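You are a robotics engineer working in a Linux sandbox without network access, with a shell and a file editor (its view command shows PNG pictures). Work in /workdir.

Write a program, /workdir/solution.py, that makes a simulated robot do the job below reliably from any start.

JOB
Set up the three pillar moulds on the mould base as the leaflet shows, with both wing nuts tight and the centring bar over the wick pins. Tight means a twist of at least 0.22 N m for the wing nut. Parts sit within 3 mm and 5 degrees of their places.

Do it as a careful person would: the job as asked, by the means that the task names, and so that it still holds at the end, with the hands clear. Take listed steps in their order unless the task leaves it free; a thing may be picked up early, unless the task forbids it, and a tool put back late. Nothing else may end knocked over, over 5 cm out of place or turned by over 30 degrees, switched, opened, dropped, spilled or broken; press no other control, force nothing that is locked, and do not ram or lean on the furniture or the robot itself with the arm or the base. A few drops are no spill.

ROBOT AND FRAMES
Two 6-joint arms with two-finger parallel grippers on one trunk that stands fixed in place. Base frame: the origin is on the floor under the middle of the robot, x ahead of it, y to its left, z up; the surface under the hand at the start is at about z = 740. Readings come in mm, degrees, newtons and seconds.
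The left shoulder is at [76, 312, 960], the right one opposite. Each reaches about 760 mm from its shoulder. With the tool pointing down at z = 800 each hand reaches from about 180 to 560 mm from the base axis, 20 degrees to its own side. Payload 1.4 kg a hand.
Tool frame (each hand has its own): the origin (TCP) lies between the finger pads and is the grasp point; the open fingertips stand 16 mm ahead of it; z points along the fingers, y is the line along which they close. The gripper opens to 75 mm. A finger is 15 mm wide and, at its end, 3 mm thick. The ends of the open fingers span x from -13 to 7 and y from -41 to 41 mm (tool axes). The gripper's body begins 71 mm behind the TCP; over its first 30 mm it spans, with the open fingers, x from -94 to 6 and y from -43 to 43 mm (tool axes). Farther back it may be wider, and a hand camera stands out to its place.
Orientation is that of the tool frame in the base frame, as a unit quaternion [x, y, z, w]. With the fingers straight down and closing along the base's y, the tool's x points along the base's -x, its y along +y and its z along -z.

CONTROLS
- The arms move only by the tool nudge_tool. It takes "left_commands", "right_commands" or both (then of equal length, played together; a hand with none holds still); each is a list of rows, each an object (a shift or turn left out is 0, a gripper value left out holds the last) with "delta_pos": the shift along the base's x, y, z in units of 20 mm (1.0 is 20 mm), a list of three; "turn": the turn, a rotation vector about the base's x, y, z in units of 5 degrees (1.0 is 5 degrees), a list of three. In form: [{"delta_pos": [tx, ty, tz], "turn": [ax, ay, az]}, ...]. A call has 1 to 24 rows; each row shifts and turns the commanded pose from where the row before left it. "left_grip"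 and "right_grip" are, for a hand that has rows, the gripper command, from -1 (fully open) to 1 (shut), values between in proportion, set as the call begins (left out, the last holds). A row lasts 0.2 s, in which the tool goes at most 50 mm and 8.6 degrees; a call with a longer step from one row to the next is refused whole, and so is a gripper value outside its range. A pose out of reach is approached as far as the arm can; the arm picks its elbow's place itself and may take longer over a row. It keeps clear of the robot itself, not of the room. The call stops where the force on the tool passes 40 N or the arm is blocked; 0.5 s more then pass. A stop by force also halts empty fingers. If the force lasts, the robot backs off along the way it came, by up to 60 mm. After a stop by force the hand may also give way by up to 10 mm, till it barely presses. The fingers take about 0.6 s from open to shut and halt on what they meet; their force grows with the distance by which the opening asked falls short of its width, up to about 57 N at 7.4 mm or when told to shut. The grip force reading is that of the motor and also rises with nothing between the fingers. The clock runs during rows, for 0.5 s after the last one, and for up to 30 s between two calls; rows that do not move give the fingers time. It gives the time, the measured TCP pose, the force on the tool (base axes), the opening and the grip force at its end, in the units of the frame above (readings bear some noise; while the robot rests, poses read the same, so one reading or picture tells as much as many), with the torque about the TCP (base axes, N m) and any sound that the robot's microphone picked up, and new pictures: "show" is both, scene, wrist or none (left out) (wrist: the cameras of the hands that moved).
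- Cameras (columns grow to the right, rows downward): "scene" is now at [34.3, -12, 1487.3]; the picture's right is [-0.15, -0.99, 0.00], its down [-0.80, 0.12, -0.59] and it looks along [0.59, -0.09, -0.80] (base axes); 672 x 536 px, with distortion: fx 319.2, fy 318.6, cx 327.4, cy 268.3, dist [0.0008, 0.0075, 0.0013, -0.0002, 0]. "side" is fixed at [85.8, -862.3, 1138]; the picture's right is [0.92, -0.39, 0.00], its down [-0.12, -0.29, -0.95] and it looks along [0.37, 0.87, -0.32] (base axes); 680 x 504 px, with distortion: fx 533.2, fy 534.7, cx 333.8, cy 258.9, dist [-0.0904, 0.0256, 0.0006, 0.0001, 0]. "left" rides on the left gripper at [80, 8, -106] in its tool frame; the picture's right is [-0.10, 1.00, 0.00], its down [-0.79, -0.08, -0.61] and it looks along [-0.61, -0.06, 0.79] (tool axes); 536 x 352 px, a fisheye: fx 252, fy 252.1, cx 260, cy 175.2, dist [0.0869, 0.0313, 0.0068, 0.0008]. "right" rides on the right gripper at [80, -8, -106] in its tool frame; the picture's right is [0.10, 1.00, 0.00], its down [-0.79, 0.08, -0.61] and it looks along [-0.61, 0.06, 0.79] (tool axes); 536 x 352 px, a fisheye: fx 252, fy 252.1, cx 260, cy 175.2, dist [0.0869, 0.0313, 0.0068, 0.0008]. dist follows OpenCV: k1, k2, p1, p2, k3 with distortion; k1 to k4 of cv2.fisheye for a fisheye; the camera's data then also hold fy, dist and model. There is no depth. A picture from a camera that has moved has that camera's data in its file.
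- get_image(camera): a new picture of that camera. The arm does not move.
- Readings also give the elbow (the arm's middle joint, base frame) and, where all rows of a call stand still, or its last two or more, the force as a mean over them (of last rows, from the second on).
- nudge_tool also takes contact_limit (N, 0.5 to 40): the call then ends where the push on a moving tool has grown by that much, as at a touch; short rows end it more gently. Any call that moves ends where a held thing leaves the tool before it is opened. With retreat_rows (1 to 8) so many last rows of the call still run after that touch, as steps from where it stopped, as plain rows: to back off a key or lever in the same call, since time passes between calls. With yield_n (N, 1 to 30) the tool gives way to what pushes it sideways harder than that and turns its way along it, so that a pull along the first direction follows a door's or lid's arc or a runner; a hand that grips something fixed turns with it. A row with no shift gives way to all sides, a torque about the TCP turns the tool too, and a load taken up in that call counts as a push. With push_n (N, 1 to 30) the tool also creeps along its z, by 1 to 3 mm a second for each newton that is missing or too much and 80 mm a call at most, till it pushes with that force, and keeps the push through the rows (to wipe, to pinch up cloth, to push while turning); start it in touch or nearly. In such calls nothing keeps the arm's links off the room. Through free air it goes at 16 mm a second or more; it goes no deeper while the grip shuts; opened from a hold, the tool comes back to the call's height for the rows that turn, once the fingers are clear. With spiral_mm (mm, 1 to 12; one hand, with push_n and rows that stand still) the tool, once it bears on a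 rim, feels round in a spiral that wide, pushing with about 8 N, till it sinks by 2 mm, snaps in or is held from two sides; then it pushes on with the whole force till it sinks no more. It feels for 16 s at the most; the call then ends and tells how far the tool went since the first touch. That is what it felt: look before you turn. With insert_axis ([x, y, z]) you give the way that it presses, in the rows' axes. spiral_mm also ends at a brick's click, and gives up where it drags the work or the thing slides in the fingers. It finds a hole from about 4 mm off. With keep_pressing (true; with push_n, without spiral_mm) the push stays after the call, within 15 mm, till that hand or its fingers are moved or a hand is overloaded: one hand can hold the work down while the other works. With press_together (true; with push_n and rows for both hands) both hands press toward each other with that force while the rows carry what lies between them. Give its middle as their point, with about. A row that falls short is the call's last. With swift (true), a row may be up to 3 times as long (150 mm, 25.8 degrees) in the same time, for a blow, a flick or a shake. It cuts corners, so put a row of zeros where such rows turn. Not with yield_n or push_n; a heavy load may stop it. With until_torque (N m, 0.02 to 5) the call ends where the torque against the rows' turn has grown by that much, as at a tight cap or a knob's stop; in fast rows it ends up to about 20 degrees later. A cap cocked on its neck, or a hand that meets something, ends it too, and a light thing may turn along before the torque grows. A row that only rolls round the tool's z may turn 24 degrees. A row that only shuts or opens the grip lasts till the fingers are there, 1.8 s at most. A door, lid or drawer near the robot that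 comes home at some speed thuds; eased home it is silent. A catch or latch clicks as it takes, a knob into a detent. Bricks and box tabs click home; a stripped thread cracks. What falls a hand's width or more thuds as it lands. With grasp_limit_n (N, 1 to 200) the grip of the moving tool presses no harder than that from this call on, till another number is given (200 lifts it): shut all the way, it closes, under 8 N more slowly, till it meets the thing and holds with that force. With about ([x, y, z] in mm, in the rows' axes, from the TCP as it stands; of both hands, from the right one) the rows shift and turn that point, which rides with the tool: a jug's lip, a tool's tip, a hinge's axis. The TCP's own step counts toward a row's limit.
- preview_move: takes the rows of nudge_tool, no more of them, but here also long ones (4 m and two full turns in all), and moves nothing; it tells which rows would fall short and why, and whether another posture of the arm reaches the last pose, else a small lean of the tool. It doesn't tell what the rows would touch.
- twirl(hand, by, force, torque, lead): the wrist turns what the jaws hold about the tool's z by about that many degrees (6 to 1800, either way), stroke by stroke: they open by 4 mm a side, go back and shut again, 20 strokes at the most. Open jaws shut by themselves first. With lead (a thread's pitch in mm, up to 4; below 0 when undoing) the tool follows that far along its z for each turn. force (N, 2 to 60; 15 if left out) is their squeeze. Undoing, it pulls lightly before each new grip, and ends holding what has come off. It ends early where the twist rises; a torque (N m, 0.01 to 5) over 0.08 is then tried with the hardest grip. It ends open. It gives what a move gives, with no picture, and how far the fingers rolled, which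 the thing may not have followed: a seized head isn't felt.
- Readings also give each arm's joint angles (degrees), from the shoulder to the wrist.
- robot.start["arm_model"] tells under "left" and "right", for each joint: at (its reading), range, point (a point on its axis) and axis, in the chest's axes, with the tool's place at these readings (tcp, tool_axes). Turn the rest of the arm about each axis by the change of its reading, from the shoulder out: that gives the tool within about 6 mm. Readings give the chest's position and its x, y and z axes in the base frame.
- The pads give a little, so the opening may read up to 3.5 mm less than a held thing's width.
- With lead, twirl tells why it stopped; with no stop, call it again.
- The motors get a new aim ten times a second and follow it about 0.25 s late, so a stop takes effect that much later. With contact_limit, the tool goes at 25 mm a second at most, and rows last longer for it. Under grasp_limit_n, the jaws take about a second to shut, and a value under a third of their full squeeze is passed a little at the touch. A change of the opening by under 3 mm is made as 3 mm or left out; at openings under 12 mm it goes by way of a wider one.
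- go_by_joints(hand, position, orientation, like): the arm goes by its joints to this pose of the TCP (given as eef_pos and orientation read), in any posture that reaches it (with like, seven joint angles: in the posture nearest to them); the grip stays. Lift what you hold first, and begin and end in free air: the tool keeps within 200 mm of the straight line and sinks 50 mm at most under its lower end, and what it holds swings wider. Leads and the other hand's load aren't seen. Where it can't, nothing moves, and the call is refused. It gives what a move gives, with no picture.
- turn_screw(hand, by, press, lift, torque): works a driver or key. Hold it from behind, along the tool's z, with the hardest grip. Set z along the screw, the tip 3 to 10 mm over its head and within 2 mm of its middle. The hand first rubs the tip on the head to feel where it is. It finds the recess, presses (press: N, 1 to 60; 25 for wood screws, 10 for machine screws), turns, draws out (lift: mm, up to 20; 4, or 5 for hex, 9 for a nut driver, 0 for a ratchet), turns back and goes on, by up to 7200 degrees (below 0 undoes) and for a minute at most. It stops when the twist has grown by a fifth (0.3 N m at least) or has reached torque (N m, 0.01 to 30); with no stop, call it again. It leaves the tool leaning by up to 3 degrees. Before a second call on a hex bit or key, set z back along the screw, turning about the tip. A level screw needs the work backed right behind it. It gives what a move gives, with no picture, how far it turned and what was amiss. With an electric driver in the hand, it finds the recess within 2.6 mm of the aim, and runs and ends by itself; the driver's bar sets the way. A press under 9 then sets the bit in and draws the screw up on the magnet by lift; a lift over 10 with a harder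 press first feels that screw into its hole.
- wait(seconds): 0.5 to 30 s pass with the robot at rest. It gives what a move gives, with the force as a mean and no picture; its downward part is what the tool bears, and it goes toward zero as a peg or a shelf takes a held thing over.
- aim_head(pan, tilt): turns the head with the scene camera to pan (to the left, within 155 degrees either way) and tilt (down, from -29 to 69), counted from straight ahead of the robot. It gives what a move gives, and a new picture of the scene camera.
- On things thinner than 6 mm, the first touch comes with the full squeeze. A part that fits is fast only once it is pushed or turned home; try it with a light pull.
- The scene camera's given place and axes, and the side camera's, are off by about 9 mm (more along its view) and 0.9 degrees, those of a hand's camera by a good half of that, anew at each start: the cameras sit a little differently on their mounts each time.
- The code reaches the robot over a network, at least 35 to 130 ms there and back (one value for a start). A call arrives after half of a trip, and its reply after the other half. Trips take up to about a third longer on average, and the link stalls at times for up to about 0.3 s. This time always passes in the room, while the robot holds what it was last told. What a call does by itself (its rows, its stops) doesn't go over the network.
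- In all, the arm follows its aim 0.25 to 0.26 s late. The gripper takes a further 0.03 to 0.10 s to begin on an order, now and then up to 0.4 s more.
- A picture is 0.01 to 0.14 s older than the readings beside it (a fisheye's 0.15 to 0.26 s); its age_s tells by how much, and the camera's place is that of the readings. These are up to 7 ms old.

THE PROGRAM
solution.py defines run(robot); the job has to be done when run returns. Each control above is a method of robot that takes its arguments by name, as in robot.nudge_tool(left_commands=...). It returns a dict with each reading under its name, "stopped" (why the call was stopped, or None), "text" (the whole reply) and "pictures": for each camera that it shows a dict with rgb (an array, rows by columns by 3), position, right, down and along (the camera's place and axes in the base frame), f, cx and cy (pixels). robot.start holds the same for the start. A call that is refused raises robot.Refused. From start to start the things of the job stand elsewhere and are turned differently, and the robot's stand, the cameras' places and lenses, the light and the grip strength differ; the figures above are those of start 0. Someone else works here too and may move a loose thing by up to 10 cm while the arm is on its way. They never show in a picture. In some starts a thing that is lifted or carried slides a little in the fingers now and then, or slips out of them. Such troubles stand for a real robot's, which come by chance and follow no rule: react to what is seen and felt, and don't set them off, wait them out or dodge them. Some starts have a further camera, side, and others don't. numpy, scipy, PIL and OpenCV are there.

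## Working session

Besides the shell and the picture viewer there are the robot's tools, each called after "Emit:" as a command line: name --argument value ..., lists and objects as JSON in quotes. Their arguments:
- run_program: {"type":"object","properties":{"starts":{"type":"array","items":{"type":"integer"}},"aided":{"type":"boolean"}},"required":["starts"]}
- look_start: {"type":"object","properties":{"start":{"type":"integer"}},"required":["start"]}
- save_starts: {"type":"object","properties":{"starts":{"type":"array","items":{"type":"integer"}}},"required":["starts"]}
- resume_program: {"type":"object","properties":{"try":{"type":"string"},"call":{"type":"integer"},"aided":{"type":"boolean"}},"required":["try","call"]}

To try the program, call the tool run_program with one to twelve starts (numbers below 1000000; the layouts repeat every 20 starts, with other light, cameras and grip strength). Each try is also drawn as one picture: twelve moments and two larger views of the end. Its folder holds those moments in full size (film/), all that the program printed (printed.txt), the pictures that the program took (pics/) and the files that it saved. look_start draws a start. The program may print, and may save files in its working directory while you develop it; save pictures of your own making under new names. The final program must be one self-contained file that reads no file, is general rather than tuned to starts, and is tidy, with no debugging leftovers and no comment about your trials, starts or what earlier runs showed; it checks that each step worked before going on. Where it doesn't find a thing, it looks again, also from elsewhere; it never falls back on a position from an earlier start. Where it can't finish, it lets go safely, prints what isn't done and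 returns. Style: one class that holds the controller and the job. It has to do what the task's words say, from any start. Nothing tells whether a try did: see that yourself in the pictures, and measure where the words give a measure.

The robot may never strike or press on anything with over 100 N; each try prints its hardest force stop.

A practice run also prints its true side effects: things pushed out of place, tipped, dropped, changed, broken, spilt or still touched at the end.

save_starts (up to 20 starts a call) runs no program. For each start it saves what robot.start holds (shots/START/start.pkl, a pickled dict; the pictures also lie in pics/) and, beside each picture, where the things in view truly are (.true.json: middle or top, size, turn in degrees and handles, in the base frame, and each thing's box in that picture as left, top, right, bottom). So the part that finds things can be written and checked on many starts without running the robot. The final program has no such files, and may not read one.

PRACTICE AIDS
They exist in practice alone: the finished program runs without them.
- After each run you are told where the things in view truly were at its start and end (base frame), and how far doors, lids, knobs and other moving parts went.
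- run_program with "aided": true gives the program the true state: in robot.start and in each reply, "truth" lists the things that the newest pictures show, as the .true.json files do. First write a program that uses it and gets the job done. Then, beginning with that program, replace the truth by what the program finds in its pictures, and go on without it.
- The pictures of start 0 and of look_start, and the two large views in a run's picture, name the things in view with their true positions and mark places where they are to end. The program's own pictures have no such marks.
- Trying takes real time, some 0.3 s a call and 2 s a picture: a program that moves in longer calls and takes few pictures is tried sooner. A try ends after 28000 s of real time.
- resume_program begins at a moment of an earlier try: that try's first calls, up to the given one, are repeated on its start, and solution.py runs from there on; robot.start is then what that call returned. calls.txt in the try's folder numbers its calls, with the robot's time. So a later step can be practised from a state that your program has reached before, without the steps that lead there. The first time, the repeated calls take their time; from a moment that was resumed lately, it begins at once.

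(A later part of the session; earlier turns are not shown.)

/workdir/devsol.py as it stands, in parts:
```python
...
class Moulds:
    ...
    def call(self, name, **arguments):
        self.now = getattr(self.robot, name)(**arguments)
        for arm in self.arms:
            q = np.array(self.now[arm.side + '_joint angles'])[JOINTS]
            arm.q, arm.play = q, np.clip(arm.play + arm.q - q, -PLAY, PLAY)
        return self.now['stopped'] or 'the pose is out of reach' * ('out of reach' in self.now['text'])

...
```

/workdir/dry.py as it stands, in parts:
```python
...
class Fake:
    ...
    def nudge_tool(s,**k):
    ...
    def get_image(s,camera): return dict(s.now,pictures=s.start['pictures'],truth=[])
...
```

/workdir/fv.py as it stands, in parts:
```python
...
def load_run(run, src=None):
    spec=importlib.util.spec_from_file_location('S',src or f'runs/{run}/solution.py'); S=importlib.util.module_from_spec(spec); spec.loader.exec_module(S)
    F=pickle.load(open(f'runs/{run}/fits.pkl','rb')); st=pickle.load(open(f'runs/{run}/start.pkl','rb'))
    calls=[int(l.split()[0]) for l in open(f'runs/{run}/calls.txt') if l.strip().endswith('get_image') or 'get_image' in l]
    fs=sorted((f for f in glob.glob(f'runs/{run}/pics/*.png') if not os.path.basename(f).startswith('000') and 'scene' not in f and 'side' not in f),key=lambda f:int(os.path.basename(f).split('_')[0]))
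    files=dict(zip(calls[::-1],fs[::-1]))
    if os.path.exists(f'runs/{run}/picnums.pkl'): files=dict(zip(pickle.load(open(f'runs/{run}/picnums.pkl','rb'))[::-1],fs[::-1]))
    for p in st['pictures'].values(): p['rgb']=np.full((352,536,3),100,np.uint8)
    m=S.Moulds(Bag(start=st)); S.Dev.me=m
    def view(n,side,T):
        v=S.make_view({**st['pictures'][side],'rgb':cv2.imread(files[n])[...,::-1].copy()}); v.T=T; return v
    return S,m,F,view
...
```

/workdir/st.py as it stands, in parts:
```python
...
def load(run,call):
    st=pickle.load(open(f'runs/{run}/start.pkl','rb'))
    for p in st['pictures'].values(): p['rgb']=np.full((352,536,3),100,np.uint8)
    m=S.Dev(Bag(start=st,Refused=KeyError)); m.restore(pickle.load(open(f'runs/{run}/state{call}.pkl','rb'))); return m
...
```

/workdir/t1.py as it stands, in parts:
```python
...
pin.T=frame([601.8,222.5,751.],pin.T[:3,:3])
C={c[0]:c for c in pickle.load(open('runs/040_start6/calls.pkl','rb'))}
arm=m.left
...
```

View /workdir/v/a.png

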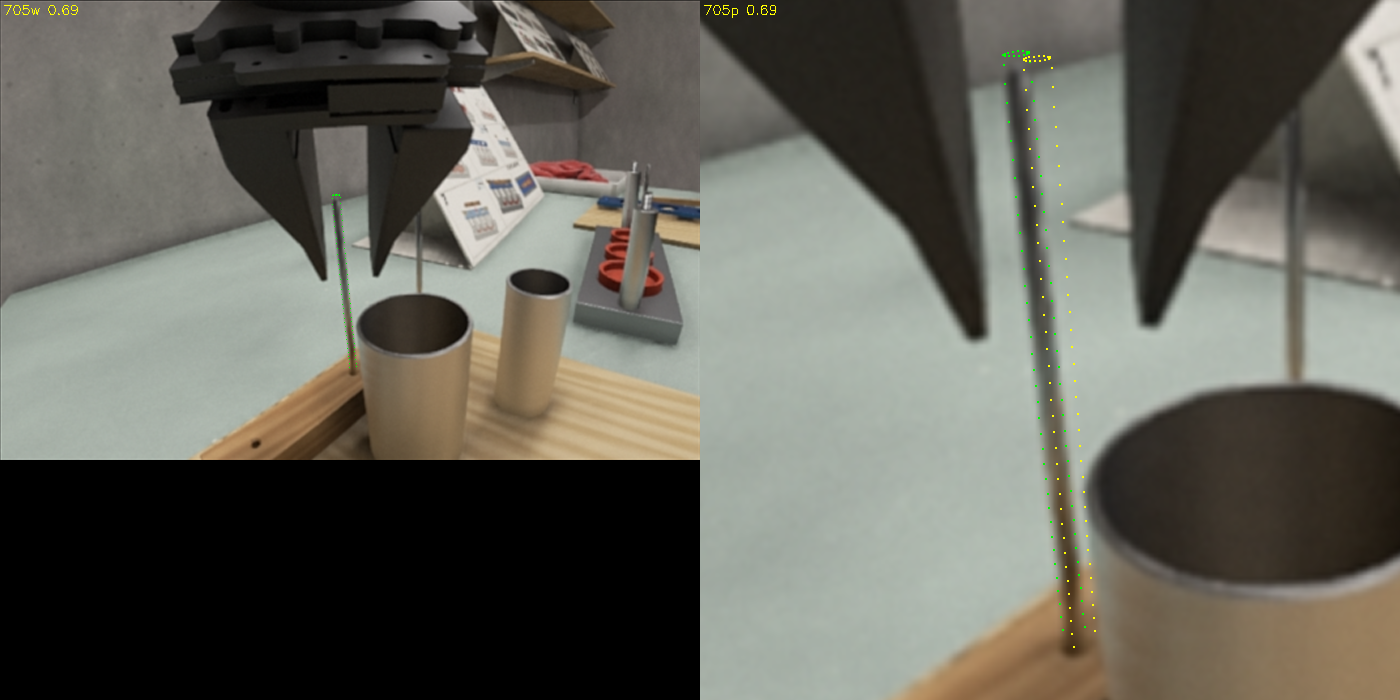

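```bash
cd /workdir && cat > pv.py <<'E'
# pv.py run cols size call... : raw pictures nearest after these calls
import sys,glob,os,pickle,cv2,numpy as np
run=sys.argv[1]; nums=pickle.load(open(f'runs/{run}/picnums.pkl','rb'))
fs=sorted((f for f in glob.glob(f'runs/{run}/pics/*.png') if not os.path.basename(f).startswith('000') and 'scene' not in f and 'side' not in f),key=lambda f:int(os.path.basename(f).split('_')[0]))
files=dict(zip(nums[::-1],fs[::-1])); ims=[]; cols,size=int(sys.argv[2]),int(sys.argv[3])
for a in sys.argv[4:]:
    n=min(k for k in files if k>=int(a)); im=cv2.imread(files[n]); im=cv2.resize(im,(size,int(size*352/536)),interpolation=cv2.INTER_CUBIC); cv2.putText(im,str(n),(5,18),0,.6,(0,255,255),1); ims.append(im)
while len(ims)%cols: ims.append(ims[0]*0)
cv2.imwrite('v/a.png',np.vstack([np.hstack(ims[i:i+cols]) for i in range(0,len(ims),cols)]))
E
python pv.py 040_start6 2 700 331 336 350 356; grep -n '^35[0-9] ' runs/040_start6/log.txt | cut -c1-200; python - <<'E'
import pickle
S=pickle.load(open('/workdir/runs/040_start6/snaps.pkl','rb'))
for s in S:
    if 325<s['n']<360: print(s['n'],s['side'],s['read'][:3,3].round(),s['opening'],[(t['name'],t['centre'],t['tilt']) for t in s['truth'] if 'large mould' in t['name'] or 'pin' in t['name']])
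E
```

```text
689:350 582.6 nudge l n17  [569.7 193.3 958.6] F[-1.2  1.2 -1.3] o2.4 
690:351 583.6 wait r n0 {'seconds': 0.5} [ 117.9 -394.8  992.9] F[-0.8  0.   0.1] o15.0 
696:353 585.6 nudge l n6  [491.1 165.1 991.1] F[ 2.  -0.8 -0.1] o2.4 
697:354 586.6 wait r n0 {'seconds': 0.5} [ 117.9 -394.7  992.9] F[ 0.4 -0.2  0.8] o15.0 
700:356 590.4 nudge l n15  [478.8 276.1 962. ] F[-1.4  0.5 -1.6] o2.4 
701:357 591.4 wait r n0 {'seconds': 0.5} [ 117.9 -394.7  992.9] F[-0.9  0.  -0.2] o15.0 
704:359 593.7 nudge l n8  [ 366.5  280.1 1021.1] F[ 1.9 -1.1  0.9] o2.4 
327 left [500. -12. 860.] 14.0 [('wick pin', [506.0, -26.0, 808.0], 1), ('wick pin', [609.0, 220.0, 814.0], 1), ('wick pin', [617.0, 151.0, 814.0], 1), ('large mould tube', [560.0, 218.0, 789.0], 0)]
331 left [581. 238. 922.] 14.0 [('wick pin', [506.0, -26.0, 808.0], 1), ('wick pin', [609.0, 220.0, 814.0], 1), ('wick pin', [617.0, 151.0, 814.0], 1), ('large mould tube', [560.0, 218.0, 789.0], 0)]
336 left [592. 202. 922.] 14.0 [('wick pin', [506.0, -26.0, 808.0], 1), ('wick pin', [609.0, 220.0, 814.0], 1), ('wick pin', [617.0, 151.0, 814.0], 1), ('large mould tube', [560.0, 218.0, 789.0], 0)]
340 left [581. 232. 868.] 19.9 [('wick pin', [506.0, -26.0, 808.0], 1), ('wick pin', [609.0, 220.0, 814.0], 1), ('wick pin', [617.0, 151.0, 814.0], 1), ('large mould tube', [560.0, 218.0, 789.0], 0)]
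352 left [570. 193. 959.] 2.4 [('wick pin', [506.0, -26.0, 808.0], 1), ('wick pin', [582.0, 210.0, 949.0], 42), ('wick pin', [610.0, 155.0, 814.0], 3), ('large mould tube', [565.0, 237.0, 929.0], 64)]
355 left [491. 165. 991.] 2.4 [('wick pin', [506.0, -26.0, 808.0], 1), ('wick pin', [505.0, 182.0, 984.0], 55), ('wick pin', [610.0, 155.0, 814.0], 3), ('large mould tube', [495.0, 211.0, 963.0], 75)]
358 left [479. 276. 962.] 2.4 [('wick pin', [506.0, -26.0, 808.0], 1), ('wick pin', [468.0, 289.0, 953.0], 34), ('wick pin', [610.0, 155.0, 814.0], 3), ('large mould tube', [443.0, 277.0, 929.0], 54)]
```

View /workdir/v/a.png

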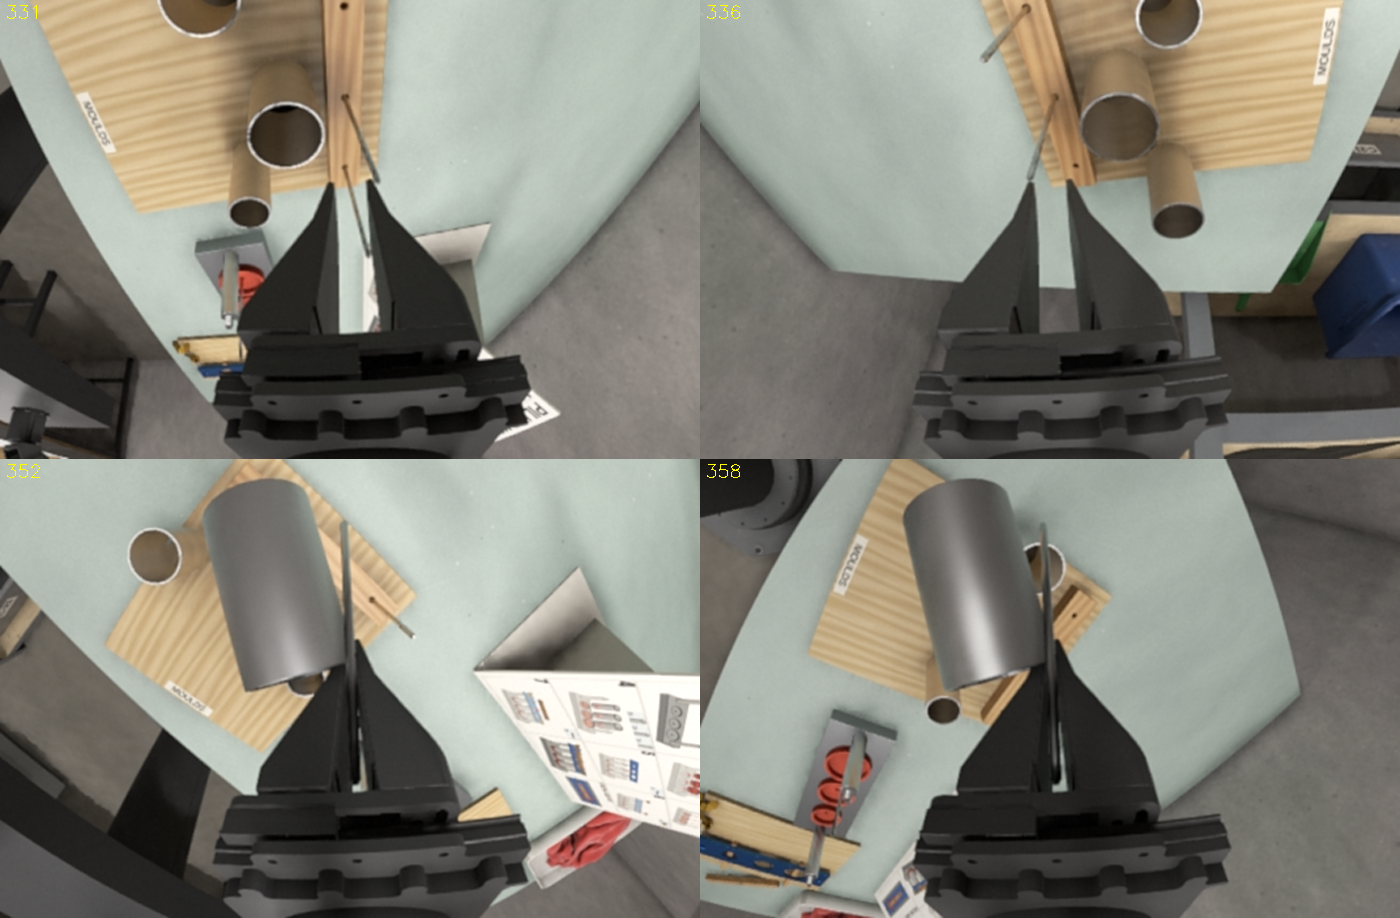

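```bash
cd /workdir && cat > cl.py <<'E'
import pickle,sys,numpy as np
np.set_printoptions(precision=1,suppress=True,linewidth=200)
C={c[0]:c for c in pickle.load(open(f'runs/{sys.argv[1]}/calls.pkl','rb'))}
for n in range(int(sys.argv[2]),int(sys.argv[3])+1):
    if n not in C: continue
    _,name,k,r=C[n]
    for s in ('left','right'):
        if s+'_commands' in k:
            rows=k[s+'_commands']; d=np.array([x.get('delta_pos',[0,0,0]) for x in rows])*20; t=np.array([x.get('turn',[0,0,0]) for x in rows])*5
            print(n,r['time'],s,len(rows),'sum',d.sum(0),t.sum(0),'->',np.array(r[s+'_eef_pos']),np.array(r[s+'_joint angles']),'F',r[s+'_force'],'T',r[s+'_ft_torque'],r[s+'_opening'],r[s+'_gripper_force'],r['stopped'] or '')
            if len(sys.argv)>4: print(r['text'])
E
python cl.py 040_start6 338 348; python cl.py 040_start6 346 347 v; cat runs/040_start6/calls.txt | sed -n '344,350p' | cut -c1-200
```

```text
338 559.4 left 22 sum [-10.4  28.8 -57.9] [  19.8  -30.2 -115.4] -> [581.3 231.9 867.9] [  4.5  37.5   0.   85.8  21.1  74.8 -23.8] F [0.2, -0.7, 1.0] T [-0.02, 0.02, 0.03] 19.9 0.0 
341 562.3 left 6 sum [ 17.   -8.8 -20.5] [-0.5  1.6  1.3] -> [601.9 225.3 851.2] [  5.   43.5   0.   79.4  21.4  74.9 -22.3] F [-2.4, 0.1, 0.9] T [-0.02, -0.05, -0.04] 19.9 0.0 
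342 563.9 left 5 sum [  3.3  -7.  -15. ] [ 0.   1.2 -0.1] -> [605.5 215.9 832.4] [  6.   46.9   0.   77.3  21.2  75.2 -21.6] F [-4.2, 0.8, -0.1] T [0.01, -0.06, 0.01] 19.9 0.1 
343 565.1 left 3 sum [ 3.4 -0.5 -6.7] [-0.4  0.2  0.1] -> [605.8 215.4 828.9] [  5.9  48.1   0.   75.6  22.7  75.  -21.1] F [-3.5, 0.2, 2.5] T [0.03, 0.14, -0.01] 19.9 0.6 
344 566.2 left 3 sum [4.4 2.  4.3] [ 0.5 -1.7 -0.1] -> [607.6 215.7 830. ] [  5.9  48.    0.   75.6  22.2  75.  -21.4] F [-1.3, 0.2, 2.4] T [0.01, 0.11, 0.0] 19.9 0.0 
345 567.4 left 3 sum [ 1.7  1.2 -0.3] [ 0.1 -0.7 -0.1] -> [608.8 216.1 830.4] [  5.8  47.9   0.   76.   21.5  74.9 -21.5] F [0.8, -0.7, 2.7] T [0.0, 0.19, 0.02] 19.9 0.5 
346 573.0 left 1 sum [0 0 0] [0 0 0] -> [610.9 215.8 834.4] [  5.8  47.6   0.   75.7  21.6  74.6 -22.1] F [2.0, -0.7, 3.4] T [0.06, 0.35, -0.15] 5.6 53.2 
347 575.1 left 8 sum [-0.   0.1 31.4] [-0.   0.1 -0. ] -> [599.7 217.7 837.1] [  5.9  46.9   0.   75.1  25.7  75.3 -21.8] F [0.6, 0.4, -0.1] T [-0.28, 0.26, -0.15] 3.1 53.0 
348 577.5 left 8 sum [-21.2   4.5 183.1] [0.  0.1 0. ] -> [ 587.9  223.3 1036.8] [  5.5  43.2   0.   36.1  66.   75.5 -22.1] F [-6.4, 0.7, -4.8] T [-0.02, -0.1, 0.0] 2.4 53.0 
346 573.0 left 1 sum [0 0 0] [0 0 0] -> [610.9 215.8 834.4] [  5.8  47.6   0.   75.7  21.6  74.6 -22.1] F [2.0, -0.7, 3.4] T [0.06, 0.35, -0.15] 5.6 53.2 
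time: 573.0
left_eef_pos: [610.9, 215.8, 834.4]
left_orientation: [0.267, 0.907, -0.084, 0.314]
left_force: [2.0, -0.7, 3.4]
left_mean force: [0.95, -0.2, 3.97]
left_ft_torque: [0.06, 0.35, -0.15]
left_opening: 5.6
left_gripper_force: 53.2
left_joint angles: [5.8, 47.6, 0.0, 75.7, 21.6, 74.6, -22.1]
left_elbow: [273.9, 278.2, 1137.9]
right_eef_pos: [117.9, -394.8, 992.9]
right_orientation: [0.5, 0.866, -0.016, 0.022]
right_force: [0.5, -0.7, 0.7]
right_mean force: [0.18, -0.11, 0.1]
right_ft_torque: [0.0, 0.0, 0.0]
right_opening: 15.0
right_gripper_force: 0.1
right_joint angles: [-58.6, -28.7, 0.0, 122.5, 83.1, 90.3, 1.4]
right_elbow: [4.1, -208.9, 1192.0]
left joints allow a turn about the tool's z of: [90.0, -140.0]
chest position: [-0.0, 0.0, 960.1]
chest axes: [[1.0, 0.0, 0.0], [0.0, 1.0, 0.0], [0.0, 0.0, 1.0]]
head pan, tilt: [-7.9, 58.0]
347 575.1 left 8 sum [-0.   0.1 31.4] [-0.   0.1 -0. ] -> [599.7 217.7 837.1] [  5.9  46.9   0.   75.1  25.7  75.3 -21.8] F [0.6, 0.4, -0.1] T [-0.28, 0.26, -0.15] 3.1 53.0 
time: 575.1
left_eef_pos: [599.7, 217.7, 837.1]
left_orientation: [0.263, 0.916, -0.084, 0.29]
left_force: [0.6, 0.4, -0.1]
left_mean force: [0.35, 0.61, 0.11]
left_ft_torque: [-0.28, 0.26, -0.15]
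left_opening: 3.1
left_gripper_force: 53.0
left_joint angles: [5.9, 46.9, 0.0, 75.1, 25.7, 75.3, -21.8]
left_elbow: [272.0, 278.0, 1140.0]
right_eef_pos: [117.9, -394.8, 992.9]
right_orientation: [0.5, 0.866, -0.016, 0.022]
right_force: [0.3, 0.3, 0.5]
right_mean force: [0.44, -0.31, 0.07]
right_ft_torque: [0.04, -0.03, -0.03]
right_opening: 15.0
right_gripper_force: 0.0
right_joint angles: [-58.6, -28.7, 0.0, 122.5, 83.1, 90.3, 1.4]
right_elbow: [4.1, -208.9, 1192.0]
left joints allow a turn about the tool's z of: [90.0, -140.0]
chest position: [-0.0, 0.0, 960.1]
chest axes: [[1.0, 0.0, -0.0001], [0.0, 1.0, 0.0], [0.0001, 0.0, 1.0]]
head pan, tilt: [-7.9, 58.0]
344 566.2 s nudge_tool
345 567.4 s nudge_tool
346 573.0 s nudge_tool
347 575.1 s nudge_tool
348 577.5 s nudge_tool
349 578.5 s wait
350 582.6 s nudge_tool
```

```bash
cd /workdir && python - <<'E'
import pickle,glob,numpy as np
np.set_printoptions(precision=1,suppress=True,linewidth=200)
for f in sorted(glob.glob('runs/040_*/calls.pkl'))+sorted(glob.glob('runs/036_*/calls.pkl')):
    C=pickle.load(open(f,'rb')); out=[]
    for a,b,c in zip(C,C[1:],C[2:]):
        for s in ('left','right'):
            if b[2].get(s+'_grip')==1.0 and b[2].get('grasp_limit_n')==200 and b[3][s+'_opening']<7 and s+'_commands' in c[2]:
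                out.append(f"{b[0]}: dt {b[3]['time']-a[3]['time']:.1f} o{b[3][s+'_opening']} mv{np.array(b[3][s+'_eef_pos'])-a[3][s+'_eef_pos']} lift{np.array(c[3][s+'_eef_pos'])-b[3][s+'_eef_pos']}")
    print(f[5:17],*out,sep='\n   ')
E
```

```text
040_start16/
040_start17/
   286: dt 1.1 o2.9 mv[-0.3  0.  -0.4] lift[-0.9  0.1 25.9]
   340: dt 1.0 o2.6 mv[0.1 0.5 0.8] lift[-0.4  0.9 26. ]
   393: dt 1.0 o2.6 mv[-0.3 -0.4  0. ] lift[-1.8  1.6 28.2]
040_start3/c
   293: dt 1.0 o2.9 mv[ 0.   0.  -0.2] lift[-2.4 -0.3 26. ]
   350: dt 1.4 o2.9 mv[ 1.  -0.2  0.3] lift[-0.5  1.1 25.7]
   406: dt 1.0 o2.9 mv[-1.4  0.4 -0.4] lift[ 0.4  0.5 30. ]
040_start6/c
   294: dt 1.0 o2.8 mv[-0.1 -0.3  0. ] lift[ 0.   1.1 26.8]
   346: dt 5.6 o5.6 mv[ 2.1 -0.3  4. ] lift[-11.2   1.9   2.7]
   397: dt 1.4 o0.0 mv[ 5.5 -0.9 -3.1] lift[-1.8 -5.1 -0.2]
040_start7/c
   286: dt 1.0 o3.0 mv[-0.3 -0.6  0. ] lift[ 0.1  0.5 28.3]
   332: dt 1.0 o2.7 mv[ 0.4 -0.1 -0.1] lift[-1.3  0.4 26.5]
   386: dt 1.0 o3.0 mv[ 0.  -0.4  0.4] lift[-0.1  0.4 29.6]
040_start9/c
   283: dt 0.9 o2.9 mv[0.  0.5 1. ] lift[-1.2 -1.8 27. ]
   361: dt 0.9 o2.9 mv[ 0.  -0.8 -1.2] lift[-2.2 -1.7 26.3]
   415: dt 1.0 o2.9 mv[ 0.7 -0.1  2. ] lift[ 1.2  0.5 29.4]
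036_start10/
   382: dt 1.0 o2.7 mv[ 0.1 -0.2  0. ] lift[ 0.8 -1.7 31. ]
   434: dt 1.0 o2.6 mv[-0.2 -0.7  0. ] lift[-1.   0.7 22. ]
   481: dt 1.0 o2.7 mv[ 0.6  0.7 -0.3] lift[-0.8  1.  27.2]
036_start12/
   286: dt 1.0 o3.1 mv[-0.2 -0.1  0.3] lift[-1.6 -2.1 26.3]
   339: dt 1.0 o2.7 mv[-0.1 -0.4  0. ] lift[-1.8  1.9 25.7]
   386: dt 1.0 o3.1 mv[ 0.  -0.2  0. ] lift[-1.2  0.7 26.5]
036_start16/
036_start3/c
   282: dt 1.0 o2.9 mv[-0.4 -0.5 -0.3] lift[-0.9  1.5 25.9]
   333: dt 1.0 o2.5 mv[0.1 0.2 0. ] lift[ 0.7 -0.2 26.1]
   386: dt 1.1 o2.5 mv[ 0.1 -0.9  0.1] lift[ 0.1  0.4 27.2]
036_start5/c
   287: dt 1.0 o2.7 mv[-0.7  0.  -0.3] lift[-0.8 -0.5 26.8]
   337: dt 1.1 o2.7 mv[-0.4  1.2  0.3] lift[-0.9 -0.5 27.3]
   391: dt 1.0 o2.9 mv[-0.7  0.1 -0.1] lift[ 0.4 -1.2 29.5]
036_start7/c
   330: dt 1.0 o2.7 mv[0.9 0.4 0.2] lift[-1.5  0.4 29. ]
   382: dt 1.0 o2.7 mv[0.4 0.2 0.3] lift[-1.5 -0.1 28.3]
   504: dt 1.1 o3.0 mv[ 0.2 -0.5  0.1] lift[-0.2 -0.5 29.2]
036_start9/c
   305: dt 1.0 o2.9 mv[-0.2 -0.3 -0.4] lift[-3.4 -2.8 27.6]
   357: dt 0.9 o2.9 mv[-0.2  0.2 -0.5] lift[-1.  -1.2 25.7]
   407: dt 0.9 o2.9 mv[ 0.3 -0.3  0.2] lift[-2.3 -2.5 26. ]
```

```bash
cd /workdir && cat > solution.py <<'E'
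def run(robot):
    def show(r):
        print(r['time'], r['left_eef_pos'], r['left_opening'], [(t['name'], t['centre'], t['tilt']) for t in r.get('truth', []) if 'large mould' in t['name'] or 'pin' in t['name'] or 'seal board' in t['name']])
    show(robot.get_image(camera='left'))
    r = robot.nudge_tool(left_commands=[{}], left_grip=1.0, grasp_limit_n=200, show='both'); show(r); print(r['text'][-300:])
    for i in range(4):
        show(robot.nudge_tool(left_commands=[{'delta_pos': [0, 0, .2]}] * 2, show='wrist'))
E
```

```text
(no output)
```

Emit:
resume_program --try "040_start6" --call 345 --aided true

```text
start 6: the program crashed; ended at 567 s after 1 calls; force stops 0; side effects: pm tube2 is still touched; picture: runs/041_start6/film.png
truly, at the start (base frame, mm): mould base middle [517.0, -85.0, 798.0], turned 100.0 degrees; small seal middle [383.0, 153.0, 752.0], turned -20.0 degrees; wick pin middle [599.0, 289.0, 814.0], turned -82.0 degrees; small mould tube middle [532.0, 152.0, 789.0], turned 14.0 degrees; medium seal middle [456.0, 126.0, 755.0], turned -82.0 degrees; wick pin middle [609.0, 220.0, 814.0], turned -82.0 degrees; medium mould tube middle [514.0, 302.0, 789.0], turned 91.0 degrees; large seal middle [388.0, 251.0, 755.0], turned -114.0 degrees; wick pin middle [617.0, 151.0, 814.0], turned -82.0 degrees; large mould tube middle [560.0, 218.0, 789.0], turned -63.0 degrees; clamp plate middle [494.0, -367.0, 761.0], turned 1.0 degrees; centring bar middle [480.0, -490.0, 751.0], turned 34.0 degrees; wing nut middle [377.0, -303.0, 755.0], turned -64.0 degrees; wing nut middle [367.0, -249.0, 754.0], turned -165.0 degrees; black bag middle [240.0, 815.0, 949.0], its own corners [[108.0, 620.0, 948.0], [372.0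, 620.0, 951.0], [372.0, 1020.0, 948.0], [108.0, 1020.0, 948.0]], 100% lying open; candle pack middle [-40.0, 710.0, 989.0], turned 1.0 degrees
truly, at the end (base frame, mm): mould base middle [517.0, -85.0, 798.0], turned 100.0 degrees; small seal middle [527.0, -143.0, 766.0], turned -159.0 degrees; wick pin middle [506.0, -26.0, 808.0], turned -147.0 degrees; small mould tube middle [532.0, 152.0, 789.0], turned 14.0 degrees; medium seal middle [518.0, -84.0, 765.0], turned -156.0 degrees; wick pin middle [612.0, 222.0, 814.0], turned -81.0 degrees; medium mould tube middle [514.0, 302.0, 789.0], turned 91.0 degrees; large seal middle [507.0, -26.0, 766.0], turned -77.0 degrees; wick pin middle [617.0, 151.0, 814.0], turned -82.0 degrees; large mould tube middle [579.0, 208.0, 796.0], turned -61.0 degrees; clamp plate middle [494.0, -367.0, 761.0], turned 1.0 degrees; centring bar middle [480.0, -490.0, 751.0], turned 34.0 degrees; wing nut middle [377.0, -303.0, 755.0], turned -64.0 degrees; wing nut middle [367.0, -249.0, 754.0], turned -165.0 degrees; seal board middle [518.0, 209.0, 755.0], turned -82.0 degrees; mould leaflet middle [800.0, -190.0, 873.0], turned -80.0 degrees
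Traceback (most recent call last):
  File "solution.py", line 4, in run
    show(robot.get_image(camera='left'))
    ~~~~^^^^^^^^^^^^^^^^^^^^^^^^^^^^^^^^
  File "solution.py", line 3, in show
    print(r['time'], r['left_eef_pos'], r['left_opening'], [(t['name'], t['centre'], t['tilt']) for t in r.get('truth', []) if 'large mould' in t['name'] or 'pin' in t['name'] or 'seal board' in t['name']])
          ~^^^^^^^^
KeyError: 'time'
```

```bash
cd /workdir && python - <<'E'
import pickle
C={c[0]:c for c in pickle.load(open('runs/040_start6/calls.pkl','rb'))}
K=[C[n][2] for n in range(341,346)]
open('solution.py','w').write('K='+repr(K)+'''
def run(robot):
    def show(r):
        print(r.get('time'), r.get('left_eef_pos'), r.get('left_force'), [(t['name'], t['centre'], t['tilt']) for t in r.get('truth', []) if 'large mould' in t['name'] or 'pin' in t['name']])
    for k in K:
        show(robot.nudge_tool(**k, show='wrist'))
''')
E
```

```text
(no output)
```

View /workdir/runs/041_start6/film.png

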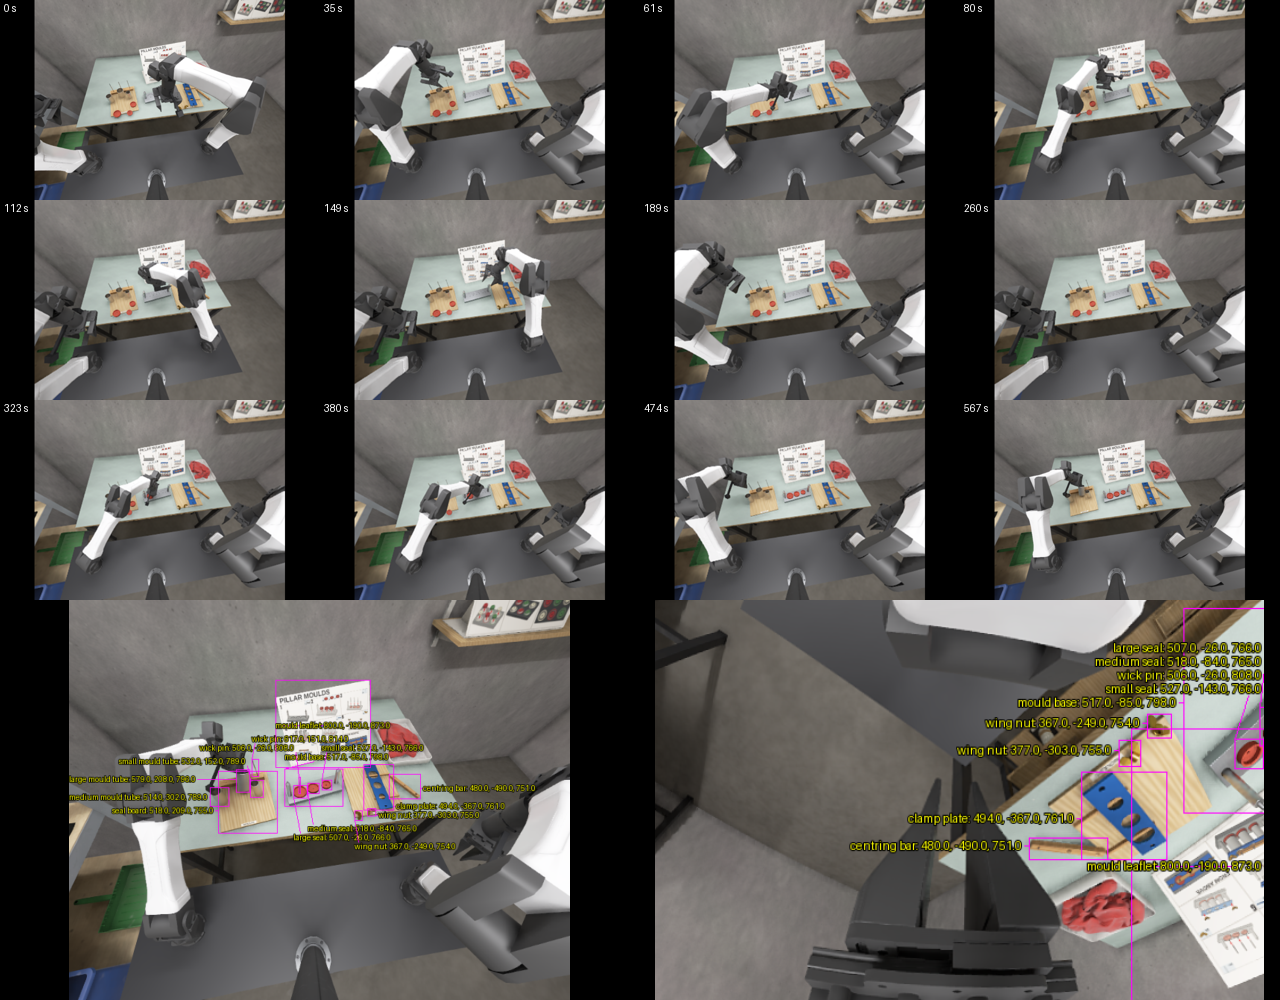

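Emit:
resume_program --try "040_start6" --call 340 --aided true

```text
start 6: the program ran to its end; ended at 567 s after 5 calls; force stops 0; side effects: pm tube2 is still touched; picture: runs/042_start6/film.png
truly, at the start (base frame, mm): mould base middle [517.0, -85.0, 798.0], turned 100.0 degrees; small seal middle [383.0, 153.0, 752.0], turned -20.0 degrees; wick pin middle [599.0, 289.0, 814.0], turned -82.0 degrees; small mould tube middle [532.0, 152.0, 789.0], turned 14.0 degrees; medium seal middle [456.0, 126.0, 755.0], turned -82.0 degrees; wick pin middle [609.0, 220.0, 814.0], turned -82.0 degrees; medium mould tube middle [514.0, 302.0, 789.0], turned 91.0 degrees; large seal middle [388.0, 251.0, 755.0], turned -114.0 degrees; wick pin middle [617.0, 151.0, 814.0], turned -82.0 degrees; large mould tube middle [560.0, 218.0, 789.0], turned -63.0 degrees; clamp plate middle [494.0, -367.0, 761.0], turned 1.0 degrees; centring bar middle [480.0, -490.0, 751.0], turned 34.0 degrees; wing nut middle [377.0, -303.0, 755.0], turned -64.0 degrees; wing nut middle [367.0, -249.0, 754.0], turned -165.0 degrees; black bag middle [240.0, 815.0, 949.0], its own corners [[108.0, 620.0, 948.0], [372.0, 620.0, 951.0], [372.0, 1020.0, 948.0], [108.0, 1020.0, 948.0]], 100% lying open; candle pack middle [-40.0, 710.0, 989.0], turned 1.0 degrees
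truly, at the end (base frame, mm): mould base middle [517.0, -85.0, 798.0], turned 100.0 degrees; small seal middle [527.0, -143.0, 766.0], turned -159.0 degrees; wick pin middle [506.0, -26.0, 808.0], turned -147.0 degrees; small mould tube middle [532.0, 152.0, 789.0], turned 14.0 degrees; medium seal middle [518.0, -84.0, 765.0], turned -156.0 degrees; wick pin middle [612.0, 221.0, 814.0], turned -82.0 degrees; medium mould tube middle [514.0, 302.0, 789.0], turned 91.0 degrees; large seal middle [507.0, -26.0, 766.0], turned -77.0 degrees; wick pin middle [617.0, 151.0, 814.0], turned -82.0 degrees; large mould tube middle [580.0, 205.0, 796.0], turned -57.0 degrees; clamp plate middle [494.0, -367.0, 761.0], turned 1.0 degrees; centring bar middle [480.0, -490.0, 751.0], turned 34.0 degrees; wing nut middle [377.0, -303.0, 755.0], turned -64.0 degrees; wing nut middle [367.0, -249.0, 754.0], turned -165.0 degrees; seal board middle [518.0, 209.0, 755.0], turned -82.0 degrees; mould leaflet middle [800.0, -190.0, 873.0], turned -80.0 degrees
562.2 [601.8, 225.6, 851.1] [-1.3, 1.0, 0.6] [('wick pin', [506.0, -26.0, 808.0], 1), ('wick pin', [609.0, 220.0, 814.0], 1), ('wick pin', [617.0, 151.0, 814.0], 1), ('large mould tube', [568.0, 217.0, 793.0], 12)]
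563.8 [604.1, 215.3, 831.6] [-1.6, 0.7, 0.3] [('wick pin', [506.0, -26.0, 808.0], 1), ('wick pin', [612.0, 221.0, 814.0], 3), ('wick pin', [617.0, 151.0, 814.0], 1), ('large mould tube', [575.0, 206.0, 796.0], 28)]
565.0 [608.1, 215.1, 830.6] [-2.4, 1.1, 0.9] [('wick pin', [506.0, -26.0, 808.0], 1), ('wick pin', [612.0, 221.0, 814.0], 3), ('wick pin', [617.0, 151.0, 814.0], 1), ('large mould tube', [578.0, 205.0, 796.0], 30)]
566.1 [611.5, 215.5, 831.6] [1.5, 0.1, 2.4] [('wick pin', [506.0, -26.0, 808.0], 1), ('wick pin', [612.0, 221.0, 814.0], 3), ('wick pin', [617.0, 151.0, 814.0], 1), ('large mould tube', [579.0, 205.0, 796.0], 32)]
567.3 [612.9, 216.0, 832.0] [0.9, -0.9, 2.0] [('wick pin', [506.0, -26.0, 808.0], 1), ('wick pin', [612.0, 221.0, 814.0], 3), ('wick pin', [617.0, 151.0, 814.0], 1), ('large mould tube', [580.0, 205.0, 796.0], 32)]
```

```bash
cd /workdir && ls runs/042_start6/pics | tail; python - <<'E'
import cv2,glob,numpy as np
fs=sorted(glob.glob('/workdir/runs/042_start6/pics/*left.png'))[-6:]
ims=[cv2.resize(cv2.imread(f)[::-1,::-1],None,fx=1.25,fy=1.25,interpolation=cv2.INTER_CUBIC) for f in fs]
print(fs)
while len(ims)<6: ims.append(ims[0]*0)
cv2.imwrite('/workdir/v/a.png',np.vstack([np.hstack(ims[i:i+2]) for i in (0,2,4)]))
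E
```

```text
383_left.json
383_left.png
384_left.json
384_left.png
385_left.json
385_left.png
386_left.json
386_left.png
387_left.json
387_left.png
['/workdir/runs/042_start6/pics/382_left.png', '/workdir/runs/042_start6/pics/383_left.png', '/workdir/runs/042_start6/pics/384_left.png', '/workdir/runs/042_start6/pics/385_left.png', '/workdir/runs/042_start6/pics/386_left.png', '/workdir/runs/042_start6/pics/387_left.png']
```

View /workdir/v/a.png

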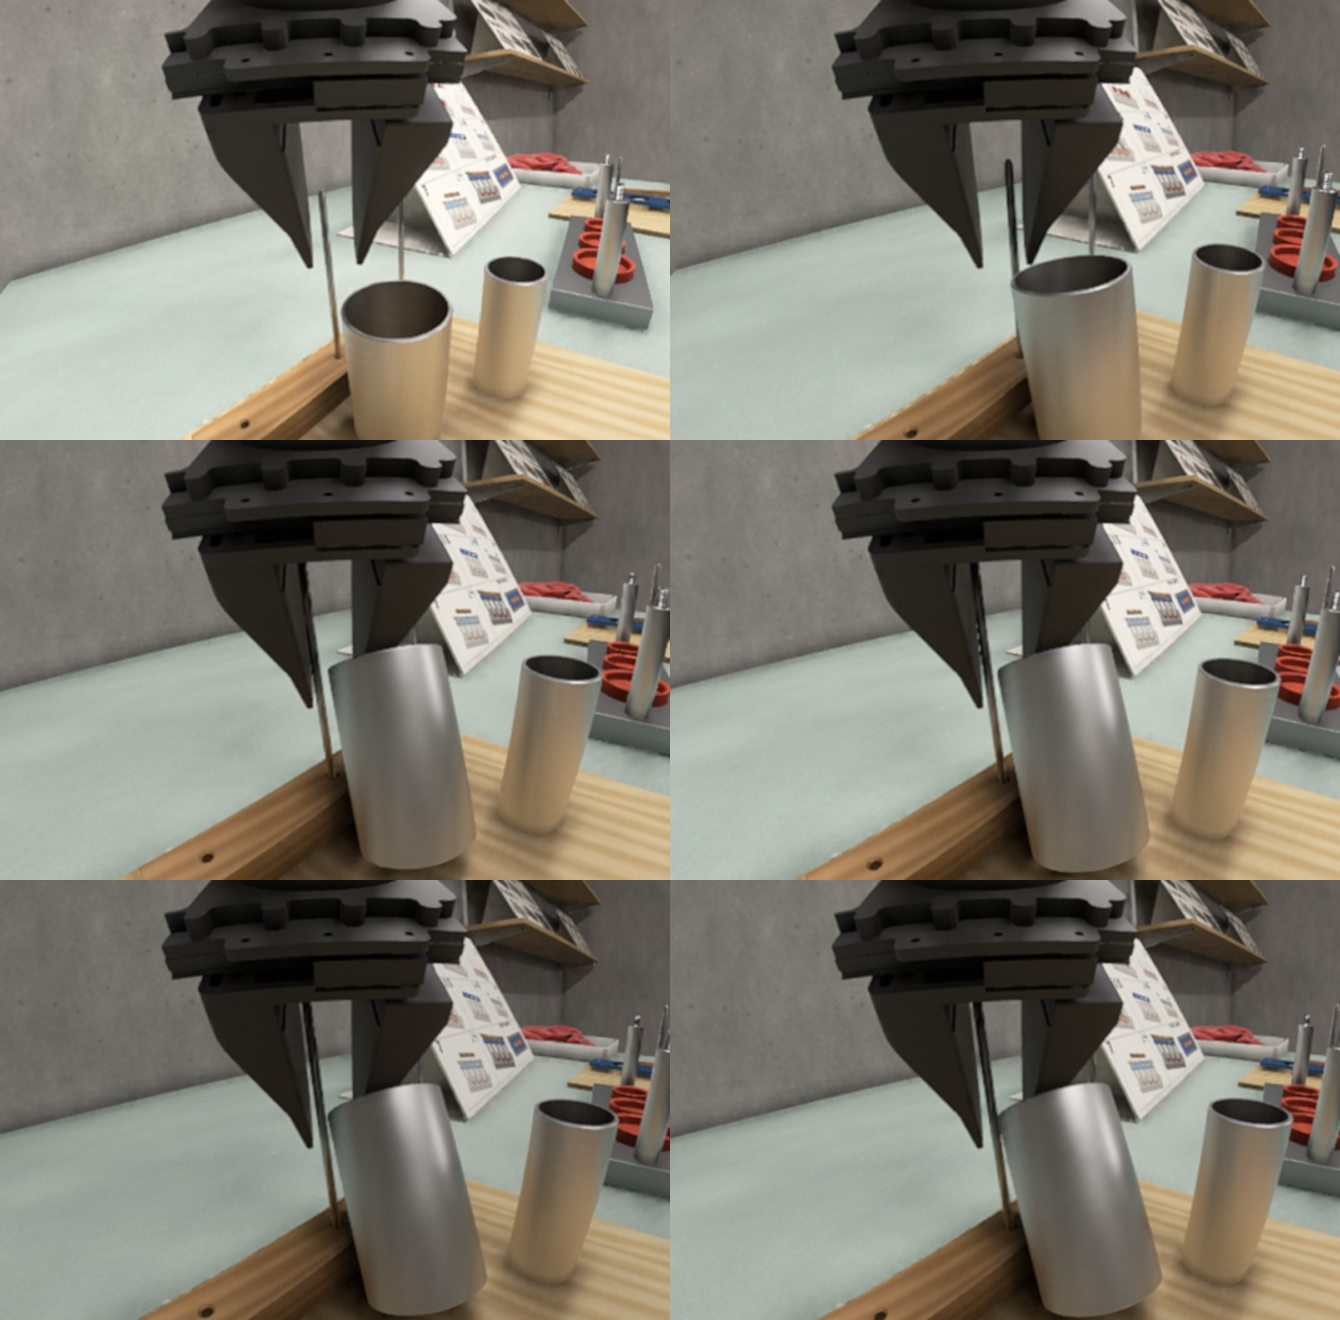

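```bash
cd /workdir && python - <<'E'
import pickle,numpy as np
np.set_printoptions(precision=1,suppress=True,linewidth=200)
C={c[0]:c for c in pickle.load(open('runs/040_start6/calls.pkl','rb'))}
rows=C[341][2]['left_commands']
for r in rows: print(np.array(r['delta_pos'])*20,np.array(r['turn'])*5)
open('solution.py','w').write('rows='+repr(rows)+'''
def run(robot):
    def show(r):
        print(r.get('time'), r.get('left_eef_pos'), r['left_joint angles'], r.get('left_force'), [(t['centre'], t['tilt']) for t in r.get('truth', []) if 'large mould' in t['name']])
    for row in rows[:4]:
        show(robot.nudge_tool(left_commands=[{k: [x / 2 for x in v] for k, v in row.items()}], show='wrist'))
        show(robot.nudge_tool(left_commands=[{k: [x / 2 for x in v] for k, v in row.items()}], show='wrist'))
''')
E
```

```text
[ 4.  -3.6 -5.2] [-0.2  0.5  0.4]
[ 4.4 -1.3 -5.2] [0.  0.4 0.4]
[ 4.3 -1.9 -5.1] [-0.2  0.4  0.2]
[ 4.3 -1.9 -5.1] [-0.2  0.4  0.2]
[0. 0. 0.] [0. 0. 0.]
[0. 0. 0.] [0. 0. 0.]
```

Emit:
resume_program --try "040_start6" --call 340 --aided true

```text
start 6: the program ran to its end; ended at 567 s after 8 calls; force stops 0; side effects: none; picture: runs/043_start6/film.png
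truly, at the start (base frame, mm): mould base middle [517.0, -85.0, 798.0], turned 100.0 degrees; small seal middle [383.0, 153.0, 752.0], turned -20.0 degrees; wick pin middle [599.0, 289.0, 814.0], turned -82.0 degrees; small mould tube middle [532.0, 152.0, 789.0], turned 14.0 degrees; medium seal middle [456.0, 126.0, 755.0], turned -82.0 degrees; wick pin middle [609.0, 220.0, 814.0], turned -82.0 degrees; medium mould tube middle [514.0, 302.0, 789.0], turned 91.0 degrees; large seal middle [388.0, 251.0, 755.0], turned -114.0 degrees; wick pin middle [617.0, 151.0, 814.0], turned -82.0 degrees; large mould tube middle [560.0, 218.0, 789.0], turned -63.0 degrees; clamp plate middle [494.0, -367.0, 761.0], turned 1.0 degrees; centring bar middle [480.0, -490.0, 751.0], turned 34.0 degrees; wing nut middle [377.0, -303.0, 755.0], turned -64.0 degrees; wing nut middle [367.0, -249.0, 754.0], turned -165.0 degrees; black bag middle [240.0, 815.0, 949.0], its own corners [[108.0, 620.0, 948.0], [372.0, 620.0, 951.0], [372.0, 1020.0, 948.0], [108.0, 1020.0, 948.0]], 100% lying open; candle pack middle [-40.0, 710.0, 989.0], turned 1.0 degrees
truly, at the end (base frame, mm): mould base middle [517.0, -85.0, 798.0], turned 100.0 degrees; small seal middle [527.0, -143.0, 766.0], turned -159.0 degrees; wick pin middle [506.0, -26.0, 808.0], turned -147.0 degrees; small mould tube middle [532.0, 152.0, 789.0], turned 14.0 degrees; medium seal middle [518.0, -84.0, 765.0], turned -156.0 degrees; wick pin middle [609.0, 220.0, 814.0], turned -82.0 degrees; medium mould tube middle [514.0, 302.0, 789.0], turned 91.0 degrees; large seal middle [507.0, -26.0, 766.0], turned -77.0 degrees; wick pin middle [617.0, 151.0, 814.0], turned -82.0 degrees; large mould tube middle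 [560.0, 218.0, 789.0], turned -63.0 degrees; clamp plate middle [494.0, -367.0, 761.0], turned 1.0 degrees; centring bar middle [480.0, -490.0, 751.0], turned 34.0 degrees; wing nut middle [377.0, -303.0, 755.0], turned -64.0 degrees; wing nut middle [367.0, -249.0, 754.0], turned -165.0 degrees; seal board middle [518.0, 209.0, 755.0], turned -82.0 degrees
561.4 [581.0, 231.7, 859.7] [4.5, 38.5, 0.0, 85.5, 21.1, 74.6, -24.0] [-6.3, 0.1, 0.2] [([560.0, 218.0, 789.0], 0)]
562.2 [583.9, 230.8, 858.3] [4.6, 39.3, 0.0, 84.6, 21.2, 74.6, -23.3] [0.4, 0.2, 0.6] [([560.0, 218.0, 789.0], 0)]
563.0 [586.8, 229.3, 855.9] [4.7, 40.1, 0.0, 83.8, 21.1, 74.7, -23.3] [-2.2, 0.0, -0.3] [([560.0, 218.0, 789.0], 0)]
563.7 [589.7, 228.5, 853.6] [4.8, 41.0, 0.0, 82.8, 21.2, 74.9, -22.9] [1.5, 0.7, -0.4] [([560.0, 218.0, 789.0], 0)]
564.5 [592.3, 228.0, 850.9] [4.8, 41.9, 0.0, 81.9, 21.4, 74.9, -23.0] [-5.3, 0.4, -0.4] [([560.0, 218.0, 789.0], 0)]
565.4 [593.5, 225.9, 847.5] [5.1, 42.6, 0.0, 81.2, 21.5, 75.1, -22.5] [-6.1, 0.7, -0.4] [([560.0, 218.0, 789.0], 0)]
566.1 [595.9, 225.2, 845.5] [5.1, 43.5, 0.0, 80.0, 22.1, 75.1, -22.4] [-6.0, 0.4, -0.2] [([560.0, 218.0, 789.0], 0)]
566.9 [597.1, 223.0, 843.0] [5.4, 44.2, 0.0, 79.5, 22.0, 75.2, -22.3] [-2.3, -0.1, -0.7] [([560.0, 218.0, 789.0], 0)]
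```

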